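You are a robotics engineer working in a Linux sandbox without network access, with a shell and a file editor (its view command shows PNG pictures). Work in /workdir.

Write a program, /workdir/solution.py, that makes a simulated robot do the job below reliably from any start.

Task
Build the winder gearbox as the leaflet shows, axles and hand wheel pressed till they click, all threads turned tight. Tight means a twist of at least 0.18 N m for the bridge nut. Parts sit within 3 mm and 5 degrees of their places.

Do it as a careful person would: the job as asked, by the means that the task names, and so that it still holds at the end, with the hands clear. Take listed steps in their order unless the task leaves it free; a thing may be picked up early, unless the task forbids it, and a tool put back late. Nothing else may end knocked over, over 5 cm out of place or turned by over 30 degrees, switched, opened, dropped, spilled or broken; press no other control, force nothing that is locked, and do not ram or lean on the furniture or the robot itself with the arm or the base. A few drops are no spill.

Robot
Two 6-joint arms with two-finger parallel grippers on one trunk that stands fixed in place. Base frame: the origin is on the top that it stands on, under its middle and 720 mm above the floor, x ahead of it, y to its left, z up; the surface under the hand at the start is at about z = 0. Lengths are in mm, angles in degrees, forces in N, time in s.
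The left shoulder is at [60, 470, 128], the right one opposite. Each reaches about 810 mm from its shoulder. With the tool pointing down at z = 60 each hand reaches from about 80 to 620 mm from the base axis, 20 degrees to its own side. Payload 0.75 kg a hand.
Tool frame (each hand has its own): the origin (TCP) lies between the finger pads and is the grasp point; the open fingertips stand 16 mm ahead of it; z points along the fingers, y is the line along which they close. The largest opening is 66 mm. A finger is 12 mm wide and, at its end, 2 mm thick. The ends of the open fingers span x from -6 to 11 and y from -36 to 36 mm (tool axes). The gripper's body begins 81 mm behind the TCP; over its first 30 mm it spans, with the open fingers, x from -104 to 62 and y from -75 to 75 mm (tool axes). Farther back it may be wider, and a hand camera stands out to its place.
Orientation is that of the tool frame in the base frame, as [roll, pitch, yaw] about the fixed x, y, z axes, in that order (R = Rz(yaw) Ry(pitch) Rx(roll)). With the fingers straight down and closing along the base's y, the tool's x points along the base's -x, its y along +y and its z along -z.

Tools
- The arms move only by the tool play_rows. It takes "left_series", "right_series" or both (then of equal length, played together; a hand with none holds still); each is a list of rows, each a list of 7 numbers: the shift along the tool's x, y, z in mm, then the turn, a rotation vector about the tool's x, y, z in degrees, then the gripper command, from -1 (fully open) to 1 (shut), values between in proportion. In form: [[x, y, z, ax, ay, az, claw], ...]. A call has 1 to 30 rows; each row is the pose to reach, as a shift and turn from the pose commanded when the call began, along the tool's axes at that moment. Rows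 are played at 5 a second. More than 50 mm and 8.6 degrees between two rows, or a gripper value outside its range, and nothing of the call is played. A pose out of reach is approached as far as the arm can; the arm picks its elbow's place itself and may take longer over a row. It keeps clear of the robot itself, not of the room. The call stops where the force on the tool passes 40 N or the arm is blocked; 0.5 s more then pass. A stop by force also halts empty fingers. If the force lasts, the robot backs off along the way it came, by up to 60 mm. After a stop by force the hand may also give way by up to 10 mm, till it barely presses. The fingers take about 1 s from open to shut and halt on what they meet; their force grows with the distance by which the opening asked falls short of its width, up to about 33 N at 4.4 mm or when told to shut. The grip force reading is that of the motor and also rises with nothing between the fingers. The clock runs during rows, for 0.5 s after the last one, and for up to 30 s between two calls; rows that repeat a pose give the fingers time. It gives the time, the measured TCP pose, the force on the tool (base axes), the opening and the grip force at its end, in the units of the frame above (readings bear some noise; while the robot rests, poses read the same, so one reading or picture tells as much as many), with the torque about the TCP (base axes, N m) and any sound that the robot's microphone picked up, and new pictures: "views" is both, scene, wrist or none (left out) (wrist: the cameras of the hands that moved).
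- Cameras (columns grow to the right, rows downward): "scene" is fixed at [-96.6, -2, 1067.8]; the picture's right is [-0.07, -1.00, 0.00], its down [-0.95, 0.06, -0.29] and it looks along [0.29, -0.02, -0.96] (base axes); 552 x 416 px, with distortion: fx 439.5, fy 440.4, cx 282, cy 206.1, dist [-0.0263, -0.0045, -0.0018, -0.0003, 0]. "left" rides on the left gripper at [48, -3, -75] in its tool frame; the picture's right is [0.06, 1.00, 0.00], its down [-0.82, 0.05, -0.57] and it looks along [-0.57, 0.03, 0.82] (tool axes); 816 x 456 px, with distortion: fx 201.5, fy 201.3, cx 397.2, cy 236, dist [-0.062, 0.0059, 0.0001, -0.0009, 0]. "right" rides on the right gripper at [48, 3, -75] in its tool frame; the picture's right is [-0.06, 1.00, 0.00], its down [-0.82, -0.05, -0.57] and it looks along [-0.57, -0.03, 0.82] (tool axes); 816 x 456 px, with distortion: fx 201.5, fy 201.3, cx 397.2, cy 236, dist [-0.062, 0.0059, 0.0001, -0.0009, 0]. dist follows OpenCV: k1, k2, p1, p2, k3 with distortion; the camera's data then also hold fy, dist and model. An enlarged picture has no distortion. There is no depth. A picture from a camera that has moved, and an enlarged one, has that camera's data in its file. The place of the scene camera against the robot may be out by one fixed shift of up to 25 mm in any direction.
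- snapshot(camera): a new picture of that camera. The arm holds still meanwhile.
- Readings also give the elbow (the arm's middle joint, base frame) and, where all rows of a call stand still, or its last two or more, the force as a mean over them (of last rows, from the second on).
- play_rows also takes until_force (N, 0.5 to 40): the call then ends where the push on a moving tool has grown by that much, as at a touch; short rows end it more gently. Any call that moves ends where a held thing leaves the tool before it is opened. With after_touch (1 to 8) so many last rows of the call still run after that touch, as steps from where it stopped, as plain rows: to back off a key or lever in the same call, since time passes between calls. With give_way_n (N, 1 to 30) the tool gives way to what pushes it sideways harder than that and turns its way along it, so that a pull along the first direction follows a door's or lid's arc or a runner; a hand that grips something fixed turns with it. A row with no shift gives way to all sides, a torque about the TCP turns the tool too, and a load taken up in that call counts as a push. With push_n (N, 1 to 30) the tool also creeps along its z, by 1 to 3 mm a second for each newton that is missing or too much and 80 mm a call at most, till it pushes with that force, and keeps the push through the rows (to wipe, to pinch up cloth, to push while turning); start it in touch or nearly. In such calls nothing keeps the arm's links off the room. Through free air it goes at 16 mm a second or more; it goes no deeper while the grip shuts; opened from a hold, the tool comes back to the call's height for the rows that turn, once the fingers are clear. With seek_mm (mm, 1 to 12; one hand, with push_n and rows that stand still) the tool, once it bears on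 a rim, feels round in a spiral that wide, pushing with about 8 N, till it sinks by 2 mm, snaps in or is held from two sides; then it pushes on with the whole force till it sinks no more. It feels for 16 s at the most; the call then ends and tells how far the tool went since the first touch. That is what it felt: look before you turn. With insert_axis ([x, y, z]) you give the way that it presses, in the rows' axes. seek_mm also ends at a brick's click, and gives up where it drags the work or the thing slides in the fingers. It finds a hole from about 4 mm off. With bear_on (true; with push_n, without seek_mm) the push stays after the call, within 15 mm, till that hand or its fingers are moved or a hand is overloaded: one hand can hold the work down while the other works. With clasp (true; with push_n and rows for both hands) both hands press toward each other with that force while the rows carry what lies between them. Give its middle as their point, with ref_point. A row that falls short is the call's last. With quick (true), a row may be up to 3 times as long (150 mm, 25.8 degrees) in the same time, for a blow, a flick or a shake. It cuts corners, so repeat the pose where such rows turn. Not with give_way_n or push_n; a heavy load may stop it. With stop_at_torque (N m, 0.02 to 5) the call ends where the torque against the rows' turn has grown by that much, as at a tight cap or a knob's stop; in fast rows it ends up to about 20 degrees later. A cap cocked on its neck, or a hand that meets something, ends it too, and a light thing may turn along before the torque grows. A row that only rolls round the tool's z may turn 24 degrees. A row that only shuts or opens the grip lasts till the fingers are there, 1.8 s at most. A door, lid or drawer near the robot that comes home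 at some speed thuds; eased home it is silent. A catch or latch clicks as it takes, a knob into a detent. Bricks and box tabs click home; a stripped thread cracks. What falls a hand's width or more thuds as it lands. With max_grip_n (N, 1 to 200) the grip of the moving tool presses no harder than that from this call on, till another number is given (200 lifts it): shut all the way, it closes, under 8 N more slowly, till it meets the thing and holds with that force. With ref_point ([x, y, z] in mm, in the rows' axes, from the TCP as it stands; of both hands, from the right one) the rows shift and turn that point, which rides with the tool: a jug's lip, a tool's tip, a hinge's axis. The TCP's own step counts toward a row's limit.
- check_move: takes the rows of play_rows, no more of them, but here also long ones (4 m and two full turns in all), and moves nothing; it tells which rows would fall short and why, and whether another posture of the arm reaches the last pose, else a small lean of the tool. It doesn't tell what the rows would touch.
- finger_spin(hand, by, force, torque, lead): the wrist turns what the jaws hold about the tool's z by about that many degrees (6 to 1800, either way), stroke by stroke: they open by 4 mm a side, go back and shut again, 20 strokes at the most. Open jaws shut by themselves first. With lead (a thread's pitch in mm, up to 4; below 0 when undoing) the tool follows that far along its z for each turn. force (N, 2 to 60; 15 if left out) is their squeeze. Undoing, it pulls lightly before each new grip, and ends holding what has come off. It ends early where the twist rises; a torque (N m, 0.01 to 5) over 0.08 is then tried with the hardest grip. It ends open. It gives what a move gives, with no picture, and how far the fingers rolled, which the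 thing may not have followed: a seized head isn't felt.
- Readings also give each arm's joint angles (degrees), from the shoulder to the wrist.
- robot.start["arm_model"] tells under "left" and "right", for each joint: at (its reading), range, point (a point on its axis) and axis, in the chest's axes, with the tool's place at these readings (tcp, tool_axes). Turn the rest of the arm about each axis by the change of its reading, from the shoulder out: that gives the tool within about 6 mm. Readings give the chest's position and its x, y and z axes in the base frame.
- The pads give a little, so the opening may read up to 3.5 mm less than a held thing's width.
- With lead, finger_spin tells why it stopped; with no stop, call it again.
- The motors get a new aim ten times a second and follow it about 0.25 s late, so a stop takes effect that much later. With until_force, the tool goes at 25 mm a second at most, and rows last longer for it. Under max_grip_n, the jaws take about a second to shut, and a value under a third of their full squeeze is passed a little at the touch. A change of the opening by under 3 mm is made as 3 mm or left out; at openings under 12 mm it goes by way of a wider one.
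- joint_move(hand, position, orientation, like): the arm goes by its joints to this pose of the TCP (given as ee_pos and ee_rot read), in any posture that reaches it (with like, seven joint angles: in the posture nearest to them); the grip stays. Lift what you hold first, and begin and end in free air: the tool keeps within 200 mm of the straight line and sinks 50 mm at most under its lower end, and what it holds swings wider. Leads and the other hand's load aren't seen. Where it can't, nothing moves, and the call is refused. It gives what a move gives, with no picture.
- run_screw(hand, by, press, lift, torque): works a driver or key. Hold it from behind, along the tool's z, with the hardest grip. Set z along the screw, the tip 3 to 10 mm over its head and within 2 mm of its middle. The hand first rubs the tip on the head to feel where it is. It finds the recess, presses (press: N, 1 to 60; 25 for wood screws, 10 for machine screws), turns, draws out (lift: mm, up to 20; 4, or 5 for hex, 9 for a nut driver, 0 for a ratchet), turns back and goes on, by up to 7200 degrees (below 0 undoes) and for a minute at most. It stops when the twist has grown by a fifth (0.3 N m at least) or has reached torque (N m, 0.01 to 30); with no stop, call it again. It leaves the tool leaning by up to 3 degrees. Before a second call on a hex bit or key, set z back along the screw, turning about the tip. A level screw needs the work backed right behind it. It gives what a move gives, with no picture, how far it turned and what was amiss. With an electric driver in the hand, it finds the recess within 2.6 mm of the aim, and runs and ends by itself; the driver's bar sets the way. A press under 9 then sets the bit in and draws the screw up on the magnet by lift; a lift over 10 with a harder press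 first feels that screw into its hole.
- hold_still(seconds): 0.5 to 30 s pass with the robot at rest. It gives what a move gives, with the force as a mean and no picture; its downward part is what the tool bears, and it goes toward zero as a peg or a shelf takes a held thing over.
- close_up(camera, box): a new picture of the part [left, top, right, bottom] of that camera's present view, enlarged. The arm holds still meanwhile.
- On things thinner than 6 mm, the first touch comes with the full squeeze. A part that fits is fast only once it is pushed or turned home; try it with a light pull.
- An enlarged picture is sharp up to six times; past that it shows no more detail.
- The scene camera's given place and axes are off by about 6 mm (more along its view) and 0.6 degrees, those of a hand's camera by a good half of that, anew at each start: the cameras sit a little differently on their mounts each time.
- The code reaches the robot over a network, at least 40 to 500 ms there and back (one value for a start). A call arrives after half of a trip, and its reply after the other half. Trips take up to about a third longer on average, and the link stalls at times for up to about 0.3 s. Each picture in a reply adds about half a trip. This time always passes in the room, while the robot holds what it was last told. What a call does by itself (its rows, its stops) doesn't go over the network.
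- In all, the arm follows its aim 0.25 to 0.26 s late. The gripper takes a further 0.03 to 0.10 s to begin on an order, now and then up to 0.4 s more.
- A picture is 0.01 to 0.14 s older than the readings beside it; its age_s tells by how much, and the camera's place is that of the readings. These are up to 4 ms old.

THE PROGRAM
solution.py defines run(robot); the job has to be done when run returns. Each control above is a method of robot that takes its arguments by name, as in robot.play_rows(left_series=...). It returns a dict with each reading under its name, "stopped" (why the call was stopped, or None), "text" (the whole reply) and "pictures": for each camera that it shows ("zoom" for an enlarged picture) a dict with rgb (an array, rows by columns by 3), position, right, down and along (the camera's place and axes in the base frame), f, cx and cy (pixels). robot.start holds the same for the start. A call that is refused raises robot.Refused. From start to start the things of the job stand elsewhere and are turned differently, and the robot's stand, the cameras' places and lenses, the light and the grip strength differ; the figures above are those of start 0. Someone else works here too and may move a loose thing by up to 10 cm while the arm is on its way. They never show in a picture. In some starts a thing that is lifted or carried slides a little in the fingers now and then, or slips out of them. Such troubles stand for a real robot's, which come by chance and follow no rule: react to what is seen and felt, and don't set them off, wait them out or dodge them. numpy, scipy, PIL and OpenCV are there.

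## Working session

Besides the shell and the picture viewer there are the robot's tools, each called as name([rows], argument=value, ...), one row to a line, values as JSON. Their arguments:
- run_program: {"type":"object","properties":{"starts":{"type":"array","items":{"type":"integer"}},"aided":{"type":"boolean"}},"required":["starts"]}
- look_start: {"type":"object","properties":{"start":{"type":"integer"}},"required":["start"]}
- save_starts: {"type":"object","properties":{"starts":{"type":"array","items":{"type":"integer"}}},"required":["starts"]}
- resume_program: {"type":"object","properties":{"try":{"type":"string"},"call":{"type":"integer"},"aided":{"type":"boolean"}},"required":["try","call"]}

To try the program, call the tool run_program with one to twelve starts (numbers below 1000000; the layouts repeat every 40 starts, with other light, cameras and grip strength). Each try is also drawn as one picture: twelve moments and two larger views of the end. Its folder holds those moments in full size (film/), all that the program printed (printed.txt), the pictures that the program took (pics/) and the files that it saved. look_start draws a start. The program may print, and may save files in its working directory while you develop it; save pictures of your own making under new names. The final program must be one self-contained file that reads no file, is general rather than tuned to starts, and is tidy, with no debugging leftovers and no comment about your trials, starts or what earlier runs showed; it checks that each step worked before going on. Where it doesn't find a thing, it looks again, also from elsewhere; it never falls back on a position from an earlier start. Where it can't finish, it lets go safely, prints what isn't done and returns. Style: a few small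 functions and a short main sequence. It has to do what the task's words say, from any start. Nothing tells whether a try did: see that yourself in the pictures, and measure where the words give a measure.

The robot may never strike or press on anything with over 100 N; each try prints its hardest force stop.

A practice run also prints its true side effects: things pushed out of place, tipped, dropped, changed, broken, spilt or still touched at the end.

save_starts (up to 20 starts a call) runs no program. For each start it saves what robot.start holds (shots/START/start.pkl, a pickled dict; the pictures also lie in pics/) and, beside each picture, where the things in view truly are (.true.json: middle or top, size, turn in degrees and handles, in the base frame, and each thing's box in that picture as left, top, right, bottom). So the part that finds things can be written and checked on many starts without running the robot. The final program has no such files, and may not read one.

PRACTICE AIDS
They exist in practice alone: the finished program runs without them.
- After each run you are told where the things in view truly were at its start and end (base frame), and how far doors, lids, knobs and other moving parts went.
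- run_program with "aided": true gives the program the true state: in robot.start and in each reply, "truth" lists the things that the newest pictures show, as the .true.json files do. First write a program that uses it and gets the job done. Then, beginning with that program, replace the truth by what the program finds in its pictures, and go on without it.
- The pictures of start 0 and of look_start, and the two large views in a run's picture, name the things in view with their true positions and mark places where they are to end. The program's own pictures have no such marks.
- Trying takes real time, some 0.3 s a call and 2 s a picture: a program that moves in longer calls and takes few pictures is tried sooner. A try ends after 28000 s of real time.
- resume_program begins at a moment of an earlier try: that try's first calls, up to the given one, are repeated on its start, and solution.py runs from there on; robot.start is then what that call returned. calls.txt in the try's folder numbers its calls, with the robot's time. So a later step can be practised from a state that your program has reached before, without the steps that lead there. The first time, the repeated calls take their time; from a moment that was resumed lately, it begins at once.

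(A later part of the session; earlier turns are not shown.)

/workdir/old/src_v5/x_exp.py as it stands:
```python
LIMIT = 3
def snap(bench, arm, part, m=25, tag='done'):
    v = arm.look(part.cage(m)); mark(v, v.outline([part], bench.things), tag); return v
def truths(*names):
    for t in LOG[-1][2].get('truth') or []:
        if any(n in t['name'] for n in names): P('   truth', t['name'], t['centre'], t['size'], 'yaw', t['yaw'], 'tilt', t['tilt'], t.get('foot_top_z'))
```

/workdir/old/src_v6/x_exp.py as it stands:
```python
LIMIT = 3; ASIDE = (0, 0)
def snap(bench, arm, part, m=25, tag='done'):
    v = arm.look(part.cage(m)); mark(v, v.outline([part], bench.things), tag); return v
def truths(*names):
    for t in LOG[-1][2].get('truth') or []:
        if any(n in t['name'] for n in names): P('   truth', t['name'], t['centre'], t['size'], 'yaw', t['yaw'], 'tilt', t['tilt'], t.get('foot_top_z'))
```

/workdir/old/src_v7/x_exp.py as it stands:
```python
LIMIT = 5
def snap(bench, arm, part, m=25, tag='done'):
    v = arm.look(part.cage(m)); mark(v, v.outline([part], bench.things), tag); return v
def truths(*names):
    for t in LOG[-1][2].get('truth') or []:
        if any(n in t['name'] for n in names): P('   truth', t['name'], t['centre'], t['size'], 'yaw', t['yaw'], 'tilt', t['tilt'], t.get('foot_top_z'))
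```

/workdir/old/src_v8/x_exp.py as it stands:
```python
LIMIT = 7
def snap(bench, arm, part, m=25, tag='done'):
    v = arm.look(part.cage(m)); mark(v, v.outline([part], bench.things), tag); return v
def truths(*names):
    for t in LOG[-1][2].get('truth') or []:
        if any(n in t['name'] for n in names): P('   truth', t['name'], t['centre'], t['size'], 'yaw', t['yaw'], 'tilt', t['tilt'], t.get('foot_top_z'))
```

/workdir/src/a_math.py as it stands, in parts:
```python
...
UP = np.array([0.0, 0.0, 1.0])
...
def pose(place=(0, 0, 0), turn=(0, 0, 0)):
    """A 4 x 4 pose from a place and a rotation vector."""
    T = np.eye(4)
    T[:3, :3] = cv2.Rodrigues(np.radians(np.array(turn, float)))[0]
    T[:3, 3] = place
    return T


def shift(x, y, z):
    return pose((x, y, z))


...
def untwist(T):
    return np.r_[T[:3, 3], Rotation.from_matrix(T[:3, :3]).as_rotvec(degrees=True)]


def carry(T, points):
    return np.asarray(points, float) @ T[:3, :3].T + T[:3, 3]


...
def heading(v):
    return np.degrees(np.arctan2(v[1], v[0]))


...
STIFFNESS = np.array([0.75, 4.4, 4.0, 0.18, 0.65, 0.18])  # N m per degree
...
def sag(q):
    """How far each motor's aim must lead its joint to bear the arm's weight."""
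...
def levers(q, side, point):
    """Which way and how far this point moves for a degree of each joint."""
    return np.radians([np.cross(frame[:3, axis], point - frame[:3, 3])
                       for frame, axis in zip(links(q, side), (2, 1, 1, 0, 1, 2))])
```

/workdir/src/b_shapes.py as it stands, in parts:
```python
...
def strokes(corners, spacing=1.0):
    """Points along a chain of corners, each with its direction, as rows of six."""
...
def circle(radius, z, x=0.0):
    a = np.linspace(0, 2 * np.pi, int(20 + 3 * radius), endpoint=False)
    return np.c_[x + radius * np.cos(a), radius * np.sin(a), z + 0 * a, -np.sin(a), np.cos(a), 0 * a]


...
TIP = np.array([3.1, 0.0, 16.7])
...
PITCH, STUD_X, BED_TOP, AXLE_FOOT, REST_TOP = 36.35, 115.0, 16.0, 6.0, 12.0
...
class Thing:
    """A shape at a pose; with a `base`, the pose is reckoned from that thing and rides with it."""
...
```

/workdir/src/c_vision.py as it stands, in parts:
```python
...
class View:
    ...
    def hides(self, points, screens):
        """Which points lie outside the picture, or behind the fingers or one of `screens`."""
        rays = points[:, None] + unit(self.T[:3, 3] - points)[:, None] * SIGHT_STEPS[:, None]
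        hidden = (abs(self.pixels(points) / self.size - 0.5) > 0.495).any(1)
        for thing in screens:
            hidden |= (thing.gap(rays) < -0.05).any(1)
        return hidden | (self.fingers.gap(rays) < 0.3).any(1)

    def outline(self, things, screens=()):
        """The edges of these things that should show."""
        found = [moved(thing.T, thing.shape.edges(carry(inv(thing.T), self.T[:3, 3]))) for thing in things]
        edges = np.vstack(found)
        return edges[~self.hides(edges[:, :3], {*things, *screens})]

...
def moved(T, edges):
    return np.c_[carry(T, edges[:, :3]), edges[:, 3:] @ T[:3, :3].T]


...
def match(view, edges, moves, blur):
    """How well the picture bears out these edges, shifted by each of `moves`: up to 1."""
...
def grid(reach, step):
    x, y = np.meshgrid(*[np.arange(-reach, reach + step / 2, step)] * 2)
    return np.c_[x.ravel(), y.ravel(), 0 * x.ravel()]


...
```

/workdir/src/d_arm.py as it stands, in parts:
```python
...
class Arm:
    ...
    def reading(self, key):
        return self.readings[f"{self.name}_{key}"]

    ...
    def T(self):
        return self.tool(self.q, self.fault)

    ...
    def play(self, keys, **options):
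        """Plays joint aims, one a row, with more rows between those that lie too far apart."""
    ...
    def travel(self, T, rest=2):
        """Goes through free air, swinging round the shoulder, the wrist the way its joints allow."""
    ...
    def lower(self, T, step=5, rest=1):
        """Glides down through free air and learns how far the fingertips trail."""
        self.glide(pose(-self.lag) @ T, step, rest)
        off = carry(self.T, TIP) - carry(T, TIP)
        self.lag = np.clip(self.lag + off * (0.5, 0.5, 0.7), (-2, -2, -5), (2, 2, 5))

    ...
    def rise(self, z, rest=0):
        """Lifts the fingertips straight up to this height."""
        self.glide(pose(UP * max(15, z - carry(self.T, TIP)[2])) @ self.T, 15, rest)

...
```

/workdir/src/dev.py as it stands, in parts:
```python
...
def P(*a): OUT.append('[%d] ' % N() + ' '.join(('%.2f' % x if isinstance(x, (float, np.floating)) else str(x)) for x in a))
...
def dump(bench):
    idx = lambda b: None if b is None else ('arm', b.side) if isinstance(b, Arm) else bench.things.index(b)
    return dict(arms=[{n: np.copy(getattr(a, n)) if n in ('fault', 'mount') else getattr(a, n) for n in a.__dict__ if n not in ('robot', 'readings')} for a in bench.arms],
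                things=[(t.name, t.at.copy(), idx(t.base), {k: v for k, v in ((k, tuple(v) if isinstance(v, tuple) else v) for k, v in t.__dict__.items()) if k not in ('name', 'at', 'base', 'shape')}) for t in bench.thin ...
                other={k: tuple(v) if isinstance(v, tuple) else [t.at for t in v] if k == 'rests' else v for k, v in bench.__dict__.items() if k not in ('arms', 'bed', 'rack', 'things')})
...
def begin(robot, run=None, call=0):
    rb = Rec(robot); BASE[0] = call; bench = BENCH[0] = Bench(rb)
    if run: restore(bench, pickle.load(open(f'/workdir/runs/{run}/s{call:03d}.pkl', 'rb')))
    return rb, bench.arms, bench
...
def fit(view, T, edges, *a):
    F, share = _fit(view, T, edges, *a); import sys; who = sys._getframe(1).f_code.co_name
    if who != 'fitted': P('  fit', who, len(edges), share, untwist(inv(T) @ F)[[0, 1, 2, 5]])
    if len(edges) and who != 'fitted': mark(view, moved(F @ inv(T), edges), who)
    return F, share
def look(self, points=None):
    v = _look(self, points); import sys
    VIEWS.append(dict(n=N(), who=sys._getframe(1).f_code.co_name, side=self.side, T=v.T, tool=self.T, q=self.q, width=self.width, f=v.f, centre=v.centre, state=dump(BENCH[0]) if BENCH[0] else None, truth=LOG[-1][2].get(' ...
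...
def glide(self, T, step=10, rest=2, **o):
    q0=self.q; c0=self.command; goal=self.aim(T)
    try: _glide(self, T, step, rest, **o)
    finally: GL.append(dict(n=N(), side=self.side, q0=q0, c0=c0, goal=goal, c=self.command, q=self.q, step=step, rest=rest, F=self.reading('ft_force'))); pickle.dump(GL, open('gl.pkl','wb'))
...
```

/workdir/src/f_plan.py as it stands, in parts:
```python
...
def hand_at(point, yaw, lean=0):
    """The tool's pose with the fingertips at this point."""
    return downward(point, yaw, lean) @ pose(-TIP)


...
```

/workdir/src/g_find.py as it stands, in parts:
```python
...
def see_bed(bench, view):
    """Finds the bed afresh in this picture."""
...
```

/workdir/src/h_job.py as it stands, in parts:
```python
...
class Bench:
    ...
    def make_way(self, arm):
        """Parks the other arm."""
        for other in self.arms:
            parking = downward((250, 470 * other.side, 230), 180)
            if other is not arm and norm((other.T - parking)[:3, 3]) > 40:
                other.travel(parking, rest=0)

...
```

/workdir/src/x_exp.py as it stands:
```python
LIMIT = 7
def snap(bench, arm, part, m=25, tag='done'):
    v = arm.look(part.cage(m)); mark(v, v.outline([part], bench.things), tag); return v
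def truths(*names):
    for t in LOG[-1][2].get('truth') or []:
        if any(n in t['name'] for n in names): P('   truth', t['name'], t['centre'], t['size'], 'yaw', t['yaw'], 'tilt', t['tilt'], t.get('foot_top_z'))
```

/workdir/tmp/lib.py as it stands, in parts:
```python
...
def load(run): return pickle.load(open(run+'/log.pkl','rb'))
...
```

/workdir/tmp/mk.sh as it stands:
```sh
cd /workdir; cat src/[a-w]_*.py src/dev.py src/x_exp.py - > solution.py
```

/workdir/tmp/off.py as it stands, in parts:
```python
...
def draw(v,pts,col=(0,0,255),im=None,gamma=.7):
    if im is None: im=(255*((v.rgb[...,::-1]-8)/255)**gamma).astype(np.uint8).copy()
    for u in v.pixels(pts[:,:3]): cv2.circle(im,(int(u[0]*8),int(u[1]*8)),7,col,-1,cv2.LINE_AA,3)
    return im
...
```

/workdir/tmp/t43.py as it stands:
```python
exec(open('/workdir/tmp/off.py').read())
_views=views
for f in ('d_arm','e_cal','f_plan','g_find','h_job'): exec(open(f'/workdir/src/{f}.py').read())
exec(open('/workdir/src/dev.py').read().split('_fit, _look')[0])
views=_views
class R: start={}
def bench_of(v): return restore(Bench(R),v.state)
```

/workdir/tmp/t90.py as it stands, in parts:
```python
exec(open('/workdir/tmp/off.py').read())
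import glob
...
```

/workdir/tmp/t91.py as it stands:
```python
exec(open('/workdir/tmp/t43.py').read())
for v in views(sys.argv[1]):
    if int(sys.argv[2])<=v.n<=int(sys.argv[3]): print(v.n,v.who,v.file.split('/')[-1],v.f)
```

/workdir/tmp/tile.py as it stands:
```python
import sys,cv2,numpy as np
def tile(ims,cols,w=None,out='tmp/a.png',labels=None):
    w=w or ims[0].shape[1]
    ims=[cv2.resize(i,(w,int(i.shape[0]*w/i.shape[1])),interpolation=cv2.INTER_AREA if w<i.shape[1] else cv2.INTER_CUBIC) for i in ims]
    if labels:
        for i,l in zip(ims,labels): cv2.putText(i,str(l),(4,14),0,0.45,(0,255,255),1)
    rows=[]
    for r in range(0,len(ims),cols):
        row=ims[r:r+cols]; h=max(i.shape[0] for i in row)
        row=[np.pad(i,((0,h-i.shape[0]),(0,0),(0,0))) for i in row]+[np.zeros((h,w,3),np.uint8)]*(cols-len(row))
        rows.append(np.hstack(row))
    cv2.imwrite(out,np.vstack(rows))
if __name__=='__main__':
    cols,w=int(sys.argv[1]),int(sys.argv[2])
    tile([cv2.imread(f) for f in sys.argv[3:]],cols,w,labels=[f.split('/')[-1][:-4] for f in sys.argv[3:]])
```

```bash
cd /workdir && P=runs/052_start11/pics; python3 tmp/tile.py 2 800 $P/655_zoom.png $P/716_zoom.png $P/832_zoom.png $P/844_zoom.png
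```

```text
(no output)
```

View /workdir/tmp/a.png

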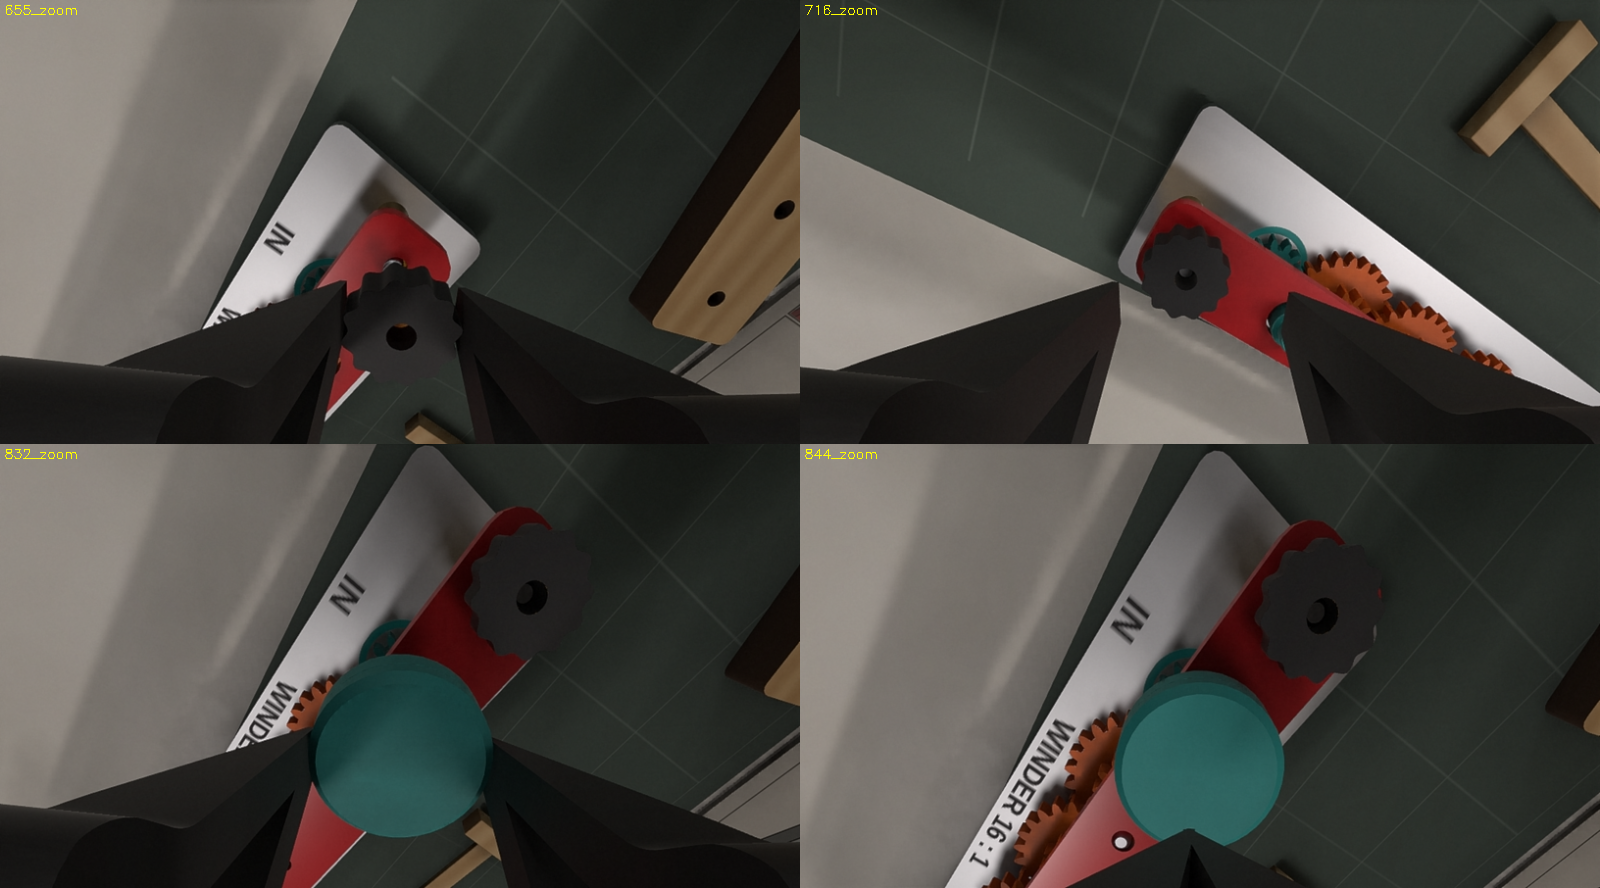

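```bash
cd /workdir && sh tmp/mk.sh <<'EOF'
@guarded
def run(robot):
    rb, arms, bench = begin(robot, '052_start11', 738)
    gear = next(t for t in bench.things if t.name == 'input gear'); arm = arms[0]
    bench.make_way(arm); arm.opening = 0
    yaw = heading(bench.bed.T[:3, 0]) + 180
    top = lambda z: carry(gear.T, UP * (z - 16))
    arm.travel(hand_at(top(120), yaw), rest=4)
    see_bed(bench, arm.look(carry(bench.bed.T, grid(42, 84) + (gear.at[0, 3], 0, 40))))
    box = lambda: carry(gear.T, grid(16, 32) + (0, 0, 58))
    for s in (1, -1):
        H = lambda z: hand_at(top(z), yaw) @ shift(-6, s * 10, 0)
        arm.glide(H(100)); arm.look(box())
        arm.lower(H(78), rest=2)
        c0 = arm.command; way = -s * np.sign(arm.levers(top(78))[3] @ arm.T[:3, 1]) ; way2 = arm.levers(top(78))[[3, 4]] @ arm.T[:3, 1]
        P('levers', way2)
        d = np.linalg.lstsq(arm.levers(top(78))[[3, 4], :2].T, -s * arm.T[:2, 1], rcond=None)[0]
        f = (np.degrees(arm.levers(top(78))) @ (-s * arm.T[:3, 1])) / 1000 / STIFFNESS
        for F in (0, 0.4, 0.8, 1.2, 1.6, 2, 2.5, 3, 4, 5, 6):
            arm.play([c0 + f * F + np.r_[0, 0, 0, d, 0] * 2.5] * 3)
            arm.look(box())
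            P('F', F, 'lag', arm.command - arm.q - sag(arm.q), 'tip', carry(inv(gear.T), carry(arm.T, TIP)))
        arm.play([c0] * 3); arm.look(box()); arm.rise(100)
EOF
```

```text
(no output)
```

resume_program(try="052_start11", call=738, aided=true)

```text
start 11: the program ran to its end; ended at 1884 s after 60 calls; force stops 0; side effects: none; picture: runs/053_start11/film.png
truly, at the start (base frame, mm): gearbox bed middle [259.0, 16.0, 39.0], turned -95.0 degrees; short spacer middle [131.0, 115.0, 4.0], turned 46.0 degrees; medium spacer middle [124.0, 254.0, 9.0], turned -97.0 degrees; long spacer middle [166.0, 318.0, 13.0], turned -7.0 degrees; input gear middle [272.0, -182.0, 34.0], turned 105.0 degrees; double gear middle [193.0, -171.0, 9.0], turned -115.0 degrees; double gear middle [292.0, -497.0, 9.0], turned 39.0 degrees; double gear middle [98.0, -216.0, 9.0], turned -129.0 degrees; output gear middle [368.0, -351.0, 10.0], turned -104.0 degrees; pillar middle [224.0, 257.0, 24.0], turned -29.0 degrees; pillar middle [176.0, 257.0, 24.0], turned 68.0 degrees; gearbox bridge middle [355.0, -43.0, 15.0], turned -97.0 degrees; gear axle middle [348.0, 328.0, 38.0], turned -71.0 degrees; gear axle middle [360.0, 292.0, 38.0], turned -71.0 degrees; gear axle middle [373.0, 256.0, 38.0], turned -71.0 degrees; gear axle middle [385.0, 220.0, 38.0], turned -71.0 degrees
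truly, at the end (base frame, mm): gearbox bed middle [260.0, 15.0, 39.0], turned -95.0 degrees; long spacer middle [253.0, -58.0, 29.0], turned -39.0 degrees; input gear middle [266.0, 87.0, 50.0], turned 130.0 degrees; double gear middle [263.0, 51.0, 25.0], turned -101.0 degrees; double gear middle [257.0, -22.0, 42.0], turned 100.0 degrees; double gear middle [260.0, 14.0, 33.0], turned -124.0 degrees; output gear middle [254.0, -58.0, 53.0], turned -133.0 degrees; pillar middle [249.0, -100.0, 40.0], turned -44.0 degrees; pillar middle [270.0, 129.0, 40.0], turned 60.0 degrees; gearbox bridge middle [260.0, 15.0, 67.0], turned -95.0 degrees; gear axle middle [253.0, -58.0, 38.0], turned -88.0 degrees; gear axle middle [256.0, -22.0, 38.0], turned -78.0 degrees; gear axle middle [260.0, 15.0, 38.0], turned 26.0 degrees; gear axle middle [263.0, 51.0, 38.0], turned 17.0 degrees; gear axle middle [266.0, 87.0, 39.0], turned 74.0 degrees; bridge nut middle [250.0, -100.0, 77.0], turned -28.0 degrees
```

```bash
cd /workdir && cut -c1-150 runs/053_start11/out.txt; python3 tmp/t91.py 053_start11 0 9999 | awk '{printf "%s:%s ", $1,$3}'
```

```text
[742]   fit see_bed 207 0.72 [ 0.   -0.22 -0.    0.05]
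[742]   bed 0.87
[745] levers [ 3.   -2.14]
[747] F 0 lag [ 0.53  0.8   0.06 -0.44  0.35  0.16] tip [-8.1  -5.18 61.22]
[748] heard: pop
[749] F 0.40 lag [ 0.12  0.76  0.07 -0.31  0.25  0.39] tip [-7.47 -4.88 60.94]
[751] F 0.80 lag [-0.06  0.72  0.13 -0.75  0.24  0.4 ] tip [-7.34 -4.9  60.82]
[753] F 1.20 lag [-0.32  0.74  0.13 -0.98  0.34  0.38] tip [-7.36 -4.88 60.84]
[755] F 1.60 lag [-0.56  0.76  0.1  -1.22  0.48  0.27] tip [-7.37 -4.77 60.76]
[757] F 2 lag [-0.84  0.77  0.14 -1.34  0.71  0.29] tip [-8.16 -4.73 60.91]
[759] F 2.50 lag [-1.17  0.78  0.14 -1.58  0.78  0.22] tip [-8.05 -4.51 60.93]
[761] F 3 lag [-1.44  0.84  0.11 -1.91  0.91  0.22] tip [-8.02 -4.19 61.04]
[763] F 4 lag [-1.94  0.9   0.14 -2.19  0.73  0.18] tip [-7.48 -1.57 61.57]
[765] F 5 lag [-2.37  0.99  0.06 -1.74  0.78  0.11] tip [-8.29  3.93 61.78]
[767] F 6 lag [ 0.63  0.95 -0.4  -0.28  0.94  0.06] tip [-15.54  39.06  59.59]
[773] levers [ 3. -2.]
[775] F 0 lag [ 0.64  0.59 -0.13 -0.05  0.37  0.26] tip [-3.1  10.97 58.44]
[777] F 0.40 lag [ 0.75  0.53 -0.17  0.03  0.32  0.28] tip [-2.51  9.38 57.91]
[779] F 0.80 lag [ 0.81  0.57 -0.25  0.06  0.13  0.36] tip [-1.15  7.46 57.96]
[781] F 1.20 lag [ 0.98  0.55 -0.24  0.44  0.05  0.36] tip [-1.19  7.26 57.96]
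[783] F 1.60 lag [ 1.19  0.51 -0.22  0.83 -0.02  0.39] tip [-1.38  7.29 57.86]
[785] F 2 lag [ 1.5   0.52 -0.24  0.88 -0.    0.33] tip [-1.62  6.97 57.95]
[787] F 2.50 lag [ 1.81  0.55 -0.25  1.09  0.04  0.39] tip [-2.03  6.37 58.25]
[789] F 3 lag [ 2.16  0.58 -0.28  0.92  0.08  0.5 ] tip [-2.15  4.85 58.61]
[791] F 4 lag [ 2.62  0.52 -0.16  1.13  0.04  0.53] tip [-2.64  1.82 59.09]
[793] F 5 lag [ 2.19  0.57 -0.22  0.89  0.38  0.3 ] tip [-1.07 -9.47 59.69]
[795] F 6 lag [ 2.57  0.53 -0.23  0.88  0.72  0.24] tip [ -1.85 -13.97  59.9 ]
[798] ===== end t 1883.40
742:806_zoom.png 744:808_zoom.png 747:811_zoom.png 749:813_zoom.png 751:815_zoom.png 753:817_zoom.png 755:819_zoom.png 757:821_zoom.png 759:823_zoom.png 761:825_zoom.png 763:827_zoom.png 765:829_zoom.png 767:831_zoom.png 769:833_zoom.png 772:836_zoom.png 775:839_zoom.png 777:841_zoom.png 779:843_zoom.png 781:845_zoom.png 783:847_zoom.png 785:849_zoom.png 787:851_zoom.png 789:853_zoom.png 791:855_zoom.png 793:857_zoom.png 795:859_zoom.png 797:861_zoom.png 
```

```bash
cd /workdir && P=runs/053_start11/pics; python3 tmp/tile.py 2 800 $P/808_zoom.png $P/811_zoom.png $P/813_zoom.png $P/825_zoom.png $P/839_zoom.png $P/853_zoom.png
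```

```text
(no output)
```

View /workdir/tmp/a.png

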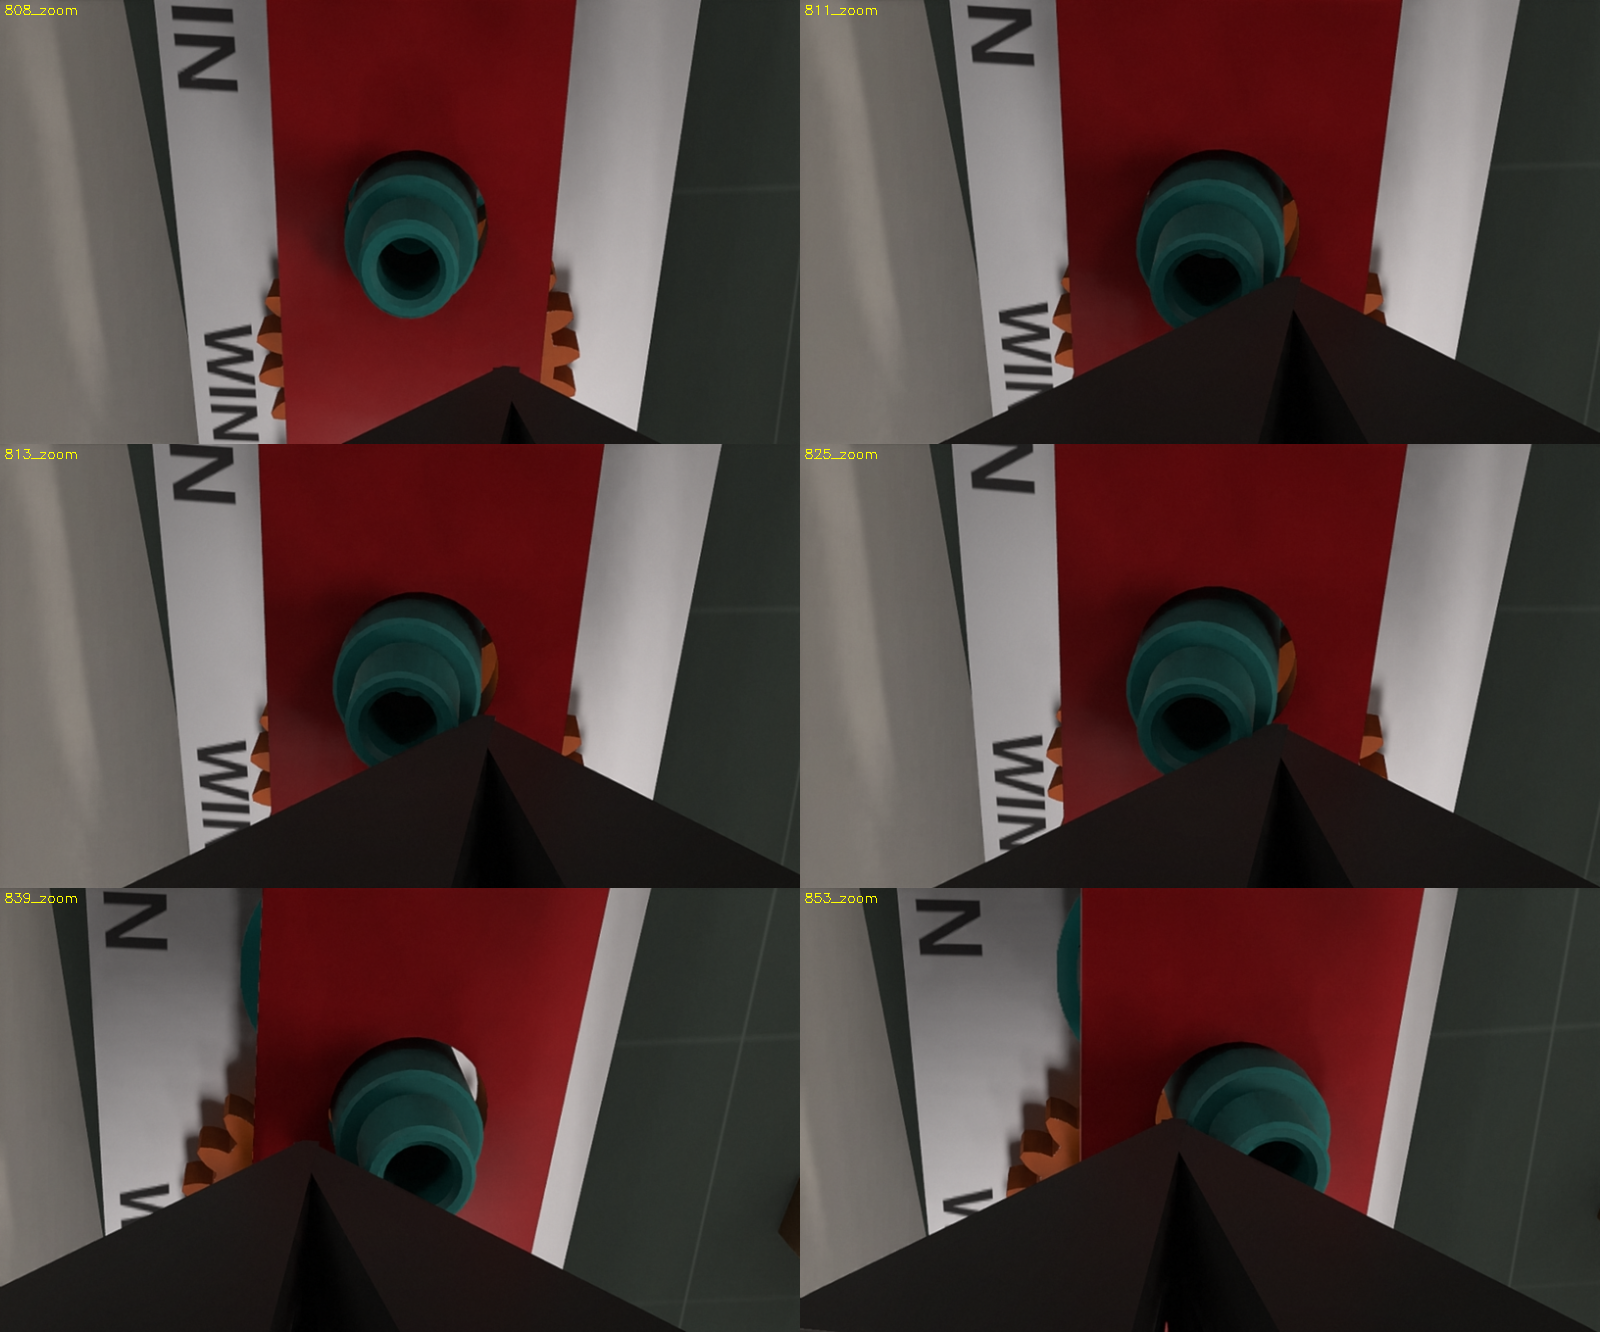

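```bash
cd /workdir && cat > tmp/t92.py <<'EOF'
exec(open('/workdir/tmp/t43.py').read())
ims=[]
for v in views(sys.argv[1]):
    if v.f[0]<700: continue
    b=bench_of(v); gear=next(t for t in b.things if t.name=='input gear'); br=next(t for t in b.things if t.name=='bridge')
    side=np.vstack([strokes([(-100,s*15,6),(-40,s*15,6)],1.5) for s in (1,-1)])
    res=[]
    for R in (7.45,7.6,7.8,8.0,8.2):
        e=moved(br.T,np.vstack([side,circle(R,6,-2*PITCH)])); e=e[~v.hides(e[:,:3],[gear])]
        mv=grid(4,.25); sc=match(v,e,mv,.15); res.append((sc.max(),R,mv[sc.argmax()]))
    R=float(sys.argv[2]); e=moved(br.T,np.vstack([side,circle(R,6,-2*PITCH)])); e=e[~v.hides(e[:,:3],[gear])]
    M=pose(max(res,key=first)[2]); B,s1=fit(v,M@br.T@shift(-2*PITCH,0,6),moved(M,e),np.array([2,2,1,.1,.1,1]),(.5,.3,.2))
    g=Thing('input gear',B@shift(0,0,-54)); eg=v.outline([g]); eg=eg[eg[:,2]>73]; mv=grid(2,.1); sc=match(v,eg,mv,.15); M=pose(mv[sc.argmax()])
    G,s2=fit(v,M@g.T@shift(0,0,61),moved(M,eg),np.array([2,2,.02,.02,.02,.1]),(.4,.3,.2))
    print(v.n,[ '%.2f'%r[0] for r in res],'%.2f %.2f'%(s1,s2),untwist(inv(B)@G)[:3], untwist(inv(br.T@shift(-2*PITCH,0,6))@B)[:3])
    if v.n in (744,747,749,761): im=draw(v,moved(B@inv(br.T@shift(-2*PITCH,0,6)),e)); draw(v,moved(G@inv(g.T@shift(0,0,61)),eg),(0,255,0),im); cv2.imwrite('/workdir/tmp/q%d.png'%v.n,im)
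EOF
python3 tmp/t92.py 053_start11 7.8; python3 tmp/tile.py 2 800 tmp/q744.png tmp/q747.png tmp/q749.png tmp/q761.png
```

```text
742 ['0.92', '0.92', '0.91', '0.92', '0.90'] 0.80 0.72 [-2.12 -0.35  6.99] [ 1.94 -0.03 -0.08]Traceback (most recent call last):
  File "/workdir/tmp/t92.py", line 5, in <module>
    b=bench_of(v); gear=next(t for t in b.things if t.name=='input gear'); br=next(t for t in b.things if t.name=='bridge')
  File "<string>", line 7, in bench_of
  File "<string>", line 18, in __init__
AttributeError: 'float' object has no attribute 'start'
[ WARN:0@0.008] global loadsave.cpp:275 findDecoder imread_('tmp/q744.png'): can't open/read file: check file path/integrity
[ WARN:0@0.008] global loadsave.cpp:275 findDecoder imread_('tmp/q747.png'): can't open/read file: check file path/integrity
[ WARN:0@0.008] global loadsave.cpp:275 findDecoder imread_('tmp/q749.png'): can't open/read file: check file path/integrity
[ WARN:0@0.008] global loadsave.cpp:275 findDecoder imread_('tmp/q761.png'): can't open/read file: check file path/integrity
Traceback (most recent call last):
  File "/workdir/tmp/tile.py", line 15, in <module>
    tile([cv2.imread(f) for f in sys.argv[3:]],cols,w,labels=[f.split('/')[-1][:-4] for f in sys.argv[3:]])
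    ~~~~^^^^^^^^^^^^^^^^^^^^^^^^^^^^^^^^^^^^^^^^^^^^^^^^^^^^^^^^^^^^^^^^^^^^^^^^^^^^^^^^^^^^^^^^^^^^^^^^^^^
  File "/workdir/tmp/tile.py", line 4, in tile
    ims=[cv2.resize(i,(w,int(i.shape[0]*w/i.shape[1])),interpolation=cv2.INTER_AREA if w<i.shape[1] else cv2.INTER_CUBIC) for i in ims]
                             ^^^^^^^
AttributeError: 'NoneType' object has no attribute 'shape'
```

```bash
cd /workdir && sed -i 's/\bR\b/RR/g; s/mv=grid(2,.1)/mv=grid(2,.1)/' tmp/t92.py && python3 tmp/t92.py 053_start11 7.8; python3 tmp/tile.py 2 800 tmp/q744.png tmp/q747.png tmp/q749.png tmp/q761.png
```

```text
742 ['0.92', '0.92', '0.91', '0.92', '0.90'] 0.80 0.72 [-2.12 -0.35  6.99] [ 1.94 -0.03 -0.08]
744 ['0.92', '0.93', '0.92', '0.92', '0.87'] 0.96 0.85 [ 0.46 -0.38  7.  ] [-0.35  0.17 -0.04]
747 ['0.92', '0.95', '0.92', '0.93', '0.87'] 0.94 0.90 [ 0.51 -0.79  7.  ] [-0.27  0.35  0.12]
749 ['0.91', '0.92', '0.92', '0.91', '0.86'] 0.96 0.91 [ 0.14 -1.04  6.99] [-0.37  0.23 -0.12]
751 ['0.90', '0.90', '0.93', '0.90', '0.90'] 0.93 0.91 [ 0.15 -1.04  6.99] [-0.53  0.22 -0.15]
753 ['0.91', '0.92', '0.92', '0.91', '0.87'] 0.93 0.92 [ 0.23 -1.07  6.99] [-0.6   0.28 -0.08]
755 ['0.88', '0.91', '0.92', '0.89', '0.84'] 0.94 0.92 [ 0.27 -1.07  6.99] [-0.63  0.19 -0.15]
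757 ['0.89', '0.93', '0.91', '0.90', '0.87'] 0.97 0.88 [ 0.98 -1.05  7.  ] [-0.7   0.34  0.01]
759 ['0.90', '0.91', '0.91', '0.92', '0.88'] 0.96 0.93 [ 0.97 -1.1   7.  ] [-0.81  0.2   0.05]
761 ['0.90', '0.91', '0.90', '0.90', '0.86'] 0.97 0.93 [ 0.98 -1.19  6.99] [-0.81 -0.03  0.17]
763 ['0.86', '0.88', '0.91', '0.92', '0.85'] 0.93 0.74 [ 1.01 -1.69  6.99] [-0.72 -2.22  0.44]
765 ['0.12', '0.12', '0.13', '0.15', '0.18'] 0.13 0.20 [1.06 1.96 7.01] [-1.19  0.52 -0.03]
767 ['0.94', '0.93', '0.93', '0.94', '0.88'] 0.97 0.86 [ 0.48 -0.69  7.  ] [-0.4  -0.26  0.29]
769 ['0.86', '0.84', '0.85', '0.87', '0.88'] 0.83 0.77 [-1.66  1.63  7.01] [-0.53 -0.05 -0.14]
772 ['0.96', '0.96', '0.95', '0.94', '0.89'] 0.93 0.82 [ 0.67 -0.37  7.  ] [-0.66  0.13 -0.02]
775 ['0.94', '0.96', '0.97', '0.96', '0.90'] 0.97 0.88 [ 0.67 -0.34  7.  ] [-0.48  0.18  0.32]
777 ['0.96', '0.96', '0.96', '0.96', '0.90'] 0.97 0.83 [0.52 0.12 7.  ] [-0.34 -0.07 -0.05]
779 ['0.91', '0.91', '0.91', '0.91', '0.87'] 0.92 0.78 [-0.19  1.71  7.01] [-0.61  0.04  0.13]
781 ['0.91', '0.90', '0.91', '0.92', '0.88'] 0.92 0.78 [-0.14  1.77  7.01] [-0.71  0.13  0.15]
783 ['0.91', '0.91', '0.92', '0.91', '0.88'] 0.92 0.79 [-0.11  1.78  7.01] [-0.56  0.14  0.08]
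785 ['0.92', '0.92', '0.93', '0.90', '0.88'] 0.93 0.76 [0.06 1.85 7.01] [-0.54  0.37  0.12]
787 ['0.91', '0.90', '0.89', '0.91', '0.87'] 0.92 0.72 [0.15 1.95 7.01] [-0.33  0.91  0.24]
789 ['0.91', '0.92', '0.91', '0.87', '0.87'] 0.89 0.66 [-0.1   1.88  7.01] [-0.08  2.16  0.34]
791 ['0.31', '0.30', '0.33', '0.31', '0.28'] 0.26 0.29 [-1.39  2.01  7.01] [-0.5   3.44 -0.02]
793 ['0.19', '0.21', '0.19', '0.19', '0.18'] 0.20 0.30 [1.46 0.37 7.01] [1.29 1.31 0.04]
795 ['0.18', '0.16', '0.17', '0.19', '0.17'] 0.21 0.42 [-1.54  2.06  7.01] [-2.7   3.31  0.09]
797 ['0.96', '0.96', '0.98', '0.97', '0.87'] 0.98 0.89 [ 0.83 -0.87  7.  ] [-0.87  0.96  0.03]
```

View /workdir/tmp/a.png

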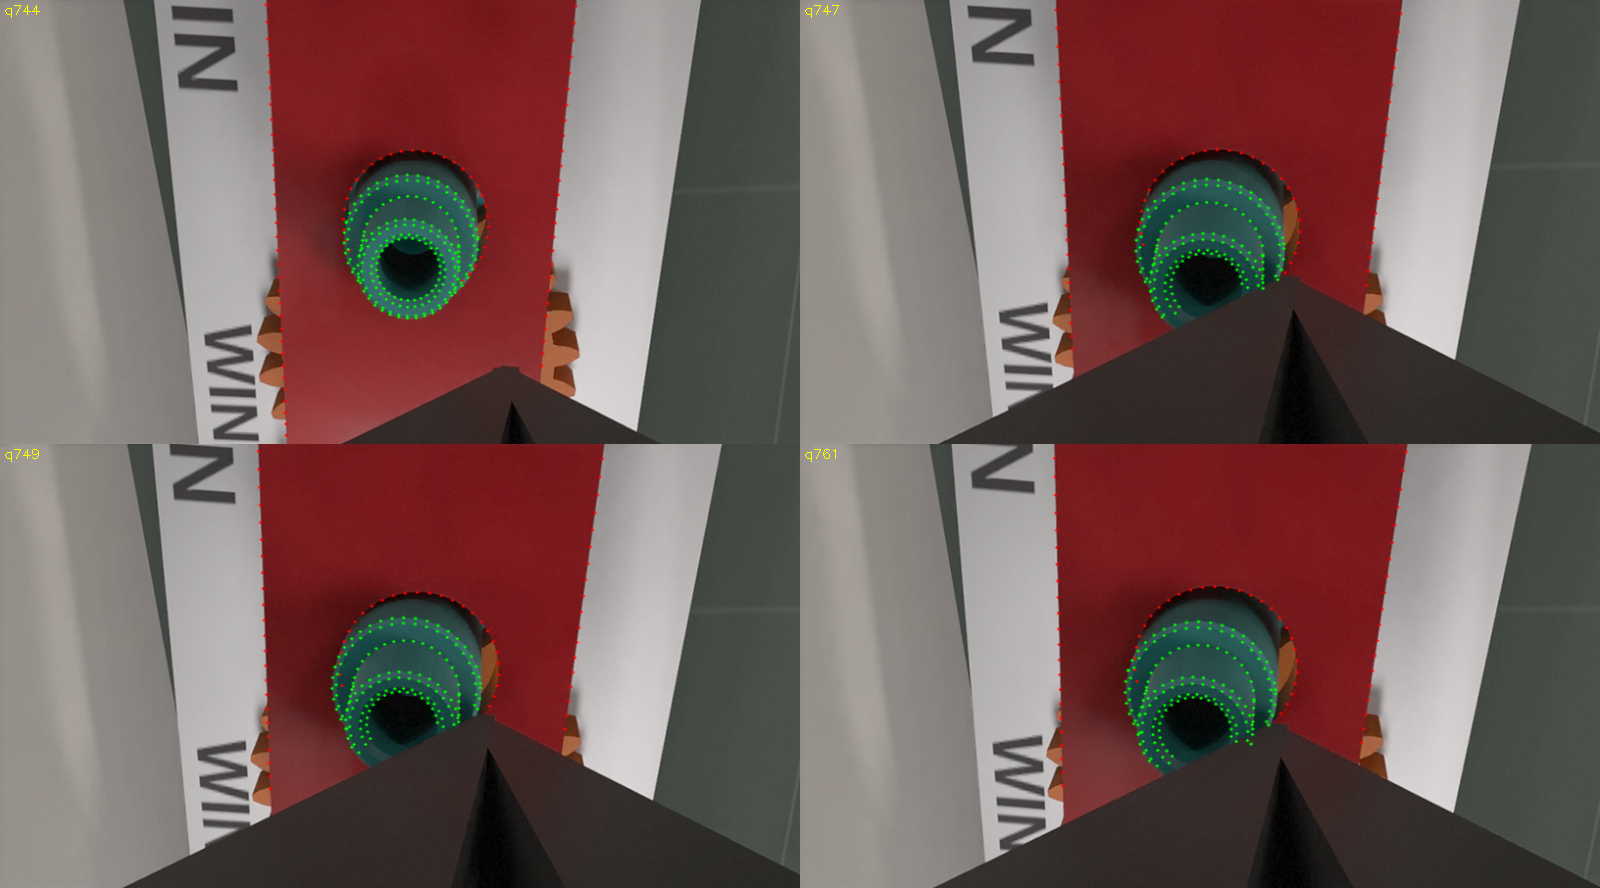

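```bash
cd /workdir && sh tmp/mk.sh <<'EOF'
@guarded
def run(robot):
    rb, arms, bench = begin(robot, '052_start11', 738)
    gear = next(t for t in bench.things if t.name == 'input gear'); arm = arms[0]
    bench.make_way(arm); arm.opening = 0
    top = lambda z: carry(gear.T, UP * (z - 16))
    arm.travel(hand_at(top(110), 120), rest=4)
    D = []
    def rec(tag):
        D.append((tag, arm.command.copy(), arm.q, arm.reading('joint angles'), arm.reading('ft_force'), arm.reading('moment'), arm.readings['time']))
    for i in range(6):
        arm.play([arm.command] * (1, 1, 2, 5, 10, 10)[i]); rec(-1)
    c0 = arm.command.copy()
    for j, amp in ((4, 0.8), (3, 0.8), (2, 1.5), (0, 1.0), (1, 1.5)):
        for s in np.r_[np.arange(1, 9), np.arange(7, -9, -1), np.arange(-7, 1)] / 8:
            arm.play([c0 + np.eye(6)[j] * amp * s] * 2); rec(j)
    pickle.dump(D, open('D.pkl', 'wb'))
EOF
```

```text
(no output)
```

resume_program(try="052_start11", call=738)

```text
start 11: the program ran to its end; ended at 2053 s after 169 calls; force stops 0; side effects: none; picture: runs/054_start11/film.png
truly, at the start (base frame, mm): gearbox bed middle [259.0, 16.0, 39.0], turned -95.0 degrees; short spacer middle [131.0, 115.0, 4.0], turned 46.0 degrees; medium spacer middle [124.0, 254.0, 9.0], turned -97.0 degrees; long spacer middle [166.0, 318.0, 13.0], turned -7.0 degrees; input gear middle [272.0, -182.0, 34.0], turned 105.0 degrees; double gear middle [193.0, -171.0, 9.0], turned -115.0 degrees; double gear middle [292.0, -497.0, 9.0], turned 39.0 degrees; double gear middle [98.0, -216.0, 9.0], turned -129.0 degrees; output gear middle [368.0, -351.0, 10.0], turned -104.0 degrees; pillar middle [224.0, 257.0, 24.0], turned -29.0 degrees; pillar middle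 [176.0, 257.0, 24.0], turned 68.0 degrees; gearbox bridge middle [355.0, -43.0, 15.0], turned -97.0 degrees; gear axle middle [348.0, 328.0, 38.0], turned -71.0 degrees; gear axle middle [360.0, 292.0, 38.0], turned -71.0 degrees; gear axle middle [373.0, 256.0, 38.0], turned -71.0 degrees; gear axle middle [385.0, 220.0, 38.0], turned -71.0 degrees
truly, at the end (base frame, mm): gearbox bed middle [259.0, 14.0, 39.0], turned -95.0 degrees; input gear middle [265.0, 87.0, 50.0], turned 116.0 degrees; double gear middle [262.0, 51.0, 25.0], turned -95.0 degrees; double gear middle [256.0, -22.0, 42.0], turned 101.0 degrees; double gear middle [259.0, 14.0, 33.0], turned -126.0 degrees; output gear middle [253.0, -58.0, 53.0], turned -132.0 degrees; pillar middle [249.0, -100.0, 40.0], turned -44.0 degrees; pillar middle [269.0, 128.0, 40.0], turned 61.0 degrees; gearbox bridge middle [259.0, 15.0, 67.0], turned -95.0 degrees; gear axle middle [253.0, -58.0, 38.0], turned -87.0 degrees; gear axle middle [256.0, -22.0, 38.0], turned -78.0 degrees; bridge nut middle [249.0, -100.0, 77.0], turned -28.0 degrees; bridge nut middle [269.0, 129.0, 77.0], turned -171.0 degrees; hand wheel middle [230.0, -275.0, 8.0], turned -178.0 degrees; bridge rest middle [355.0, -43.0, 6.0], turned -97.0 degrees; axle holder middle [376.0, 254.0, 12.0], turned -72.0 degrees
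```

```bash
cd /workdir && cat > tmp/t93.py <<'EOF'
exec(open('/workdir/tmp/off.py').read())
D=pickle.load(open(f'/workdir/runs/{sys.argv[1]}/D.pkl','rb'))
np.set_printoptions(precision=2,formatter={'float':lambda x:'%5.2f'%x},linewidth=250)
for d in D[:6]: print(d[1]-d[2]-sag(d[2]), d[4], d[5], d[6])
q0=D[5][2]; c0=D[5][1]
im=np.full((900,1500,3),255,np.uint8)
cols=[(0,0,0),(0,0,255),(0,160,0),(255,0,0),(200,0,200),(0,160,200)]
for row,j in enumerate((4,3,2,0,1)):
    X=[d for d in D if d[0]==j]; y0=90+row*180; sc=50 if j in(1,2) else 90
    pts=lambda v:np.int32([(40+45*i,y0-sc*a) for i,a in enumerate(v)])
    cv2.polylines(im,[pts([d[1][j]-c0[j] for d in X])],False,(190,190,190),3); cv2.putText(im,'joint %d'%j,(0,y0-60),0,.6,cols[j],2)
    for k in range(6): cv2.polylines(im,[pts([d[2][k]-q0[k] for d in X])],False,cols[k],2 if k==j else 1,cv2.LINE_AA)
    print(j,np.array([d[1][j]-d[2][j]-sag(d[2])[j] for d in X]))
cv2.imwrite('/workdir/tmp/a.png',im)
EOF
python3 tmp/t93.py 054_start11
```

```text
[-0.45  0.97 -0.76 -0.04  0.19  0.00] [-4.6, 8.9, -2.3] [-0.07, -0.1, 0.09] 1813.2
[-0.44  0.94 -0.70 -0.04  0.16  0.01] [-4.2, 8.6, -2.1] [-0.11, -0.07, 0.11] 1814.4
[-0.39  0.88 -0.56 -0.04  0.09 -0.05] [-5.3, 8.3, -2.2] [-0.06, -0.06, 0.08] 1815.9
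[-0.38  0.83 -0.45 -0.04  0.02 -0.04] [-4.4, 7.7, -2.3] [-0.05, -0.07, 0.11] 1817.9
[-0.37  0.80 -0.33 -0.04 -0.06 -0.03] [-3.1, 6.1, -1.0] [-0.07, -0.06, 0.04] 1820.8
[-0.36  0.81 -0.33 -0.04  0.03 -0.01] [-3.7, 6.2, -1.2] [-0.05, -0.08, 0.05] 1823.8
4 [ 0.12  0.22  0.35  0.56  0.14  0.24  0.33  0.43  0.34  0.26  0.14  0.04 -0.07 -0.01 -0.12 -0.09 -0.20  0.14 -0.19  0.13  0.02  0.43  0.21  0.14  0.25  0.37  0.35  0.46  0.61  0.58  0.60  0.02]
3 [-0.01  0.07  0.17  0.17 -0.15 -0.05  0.05  0.15  0.05 -0.05 -0.15 -0.24 -0.34 -0.44 -0.13 -0.23 -0.33 -0.43 -0.53 -0.22 -0.32 -0.42 -0.52 -0.20 -0.11 -0.01  0.10 -0.11 -0.02  0.08  0.18 -0.03]
2 [-0.07  0.04  0.25  0.40  0.23  0.27  0.17 -0.07 -0.24 -0.43 -0.34 -0.37 -0.55 -0.78 -0.51 -0.58 -0.74 -0.84 -0.47 -0.59 -0.71 -0.85 -0.91 -0.80 -0.53 -0.37 -0.11  0.08 -0.31 -0.25 -0.21 -0.37]
0 [ 0.48  0.59  0.57  0.54  0.64  0.59  0.58  0.59  0.44  0.31  0.19  0.06  0.14  0.03  0.10  0.08  0.11  0.12  0.09  0.08  0.16  0.05  0.19  0.21  0.36  0.48  0.61  0.72  0.75  0.71  0.67  0.69]
1 [ 0.48  0.66  0.78  0.80  0.86  0.95  0.59  0.70  0.49  0.26  0.11 -0.14 -0.25 -0.42 -0.62 -0.73 -0.76 -0.65 -0.57 -0.73 -0.58 -0.35 -0.50 -0.62 -0.41 -0.16  0.03  0.24  0.46  0.60  0.78  0.70]
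```

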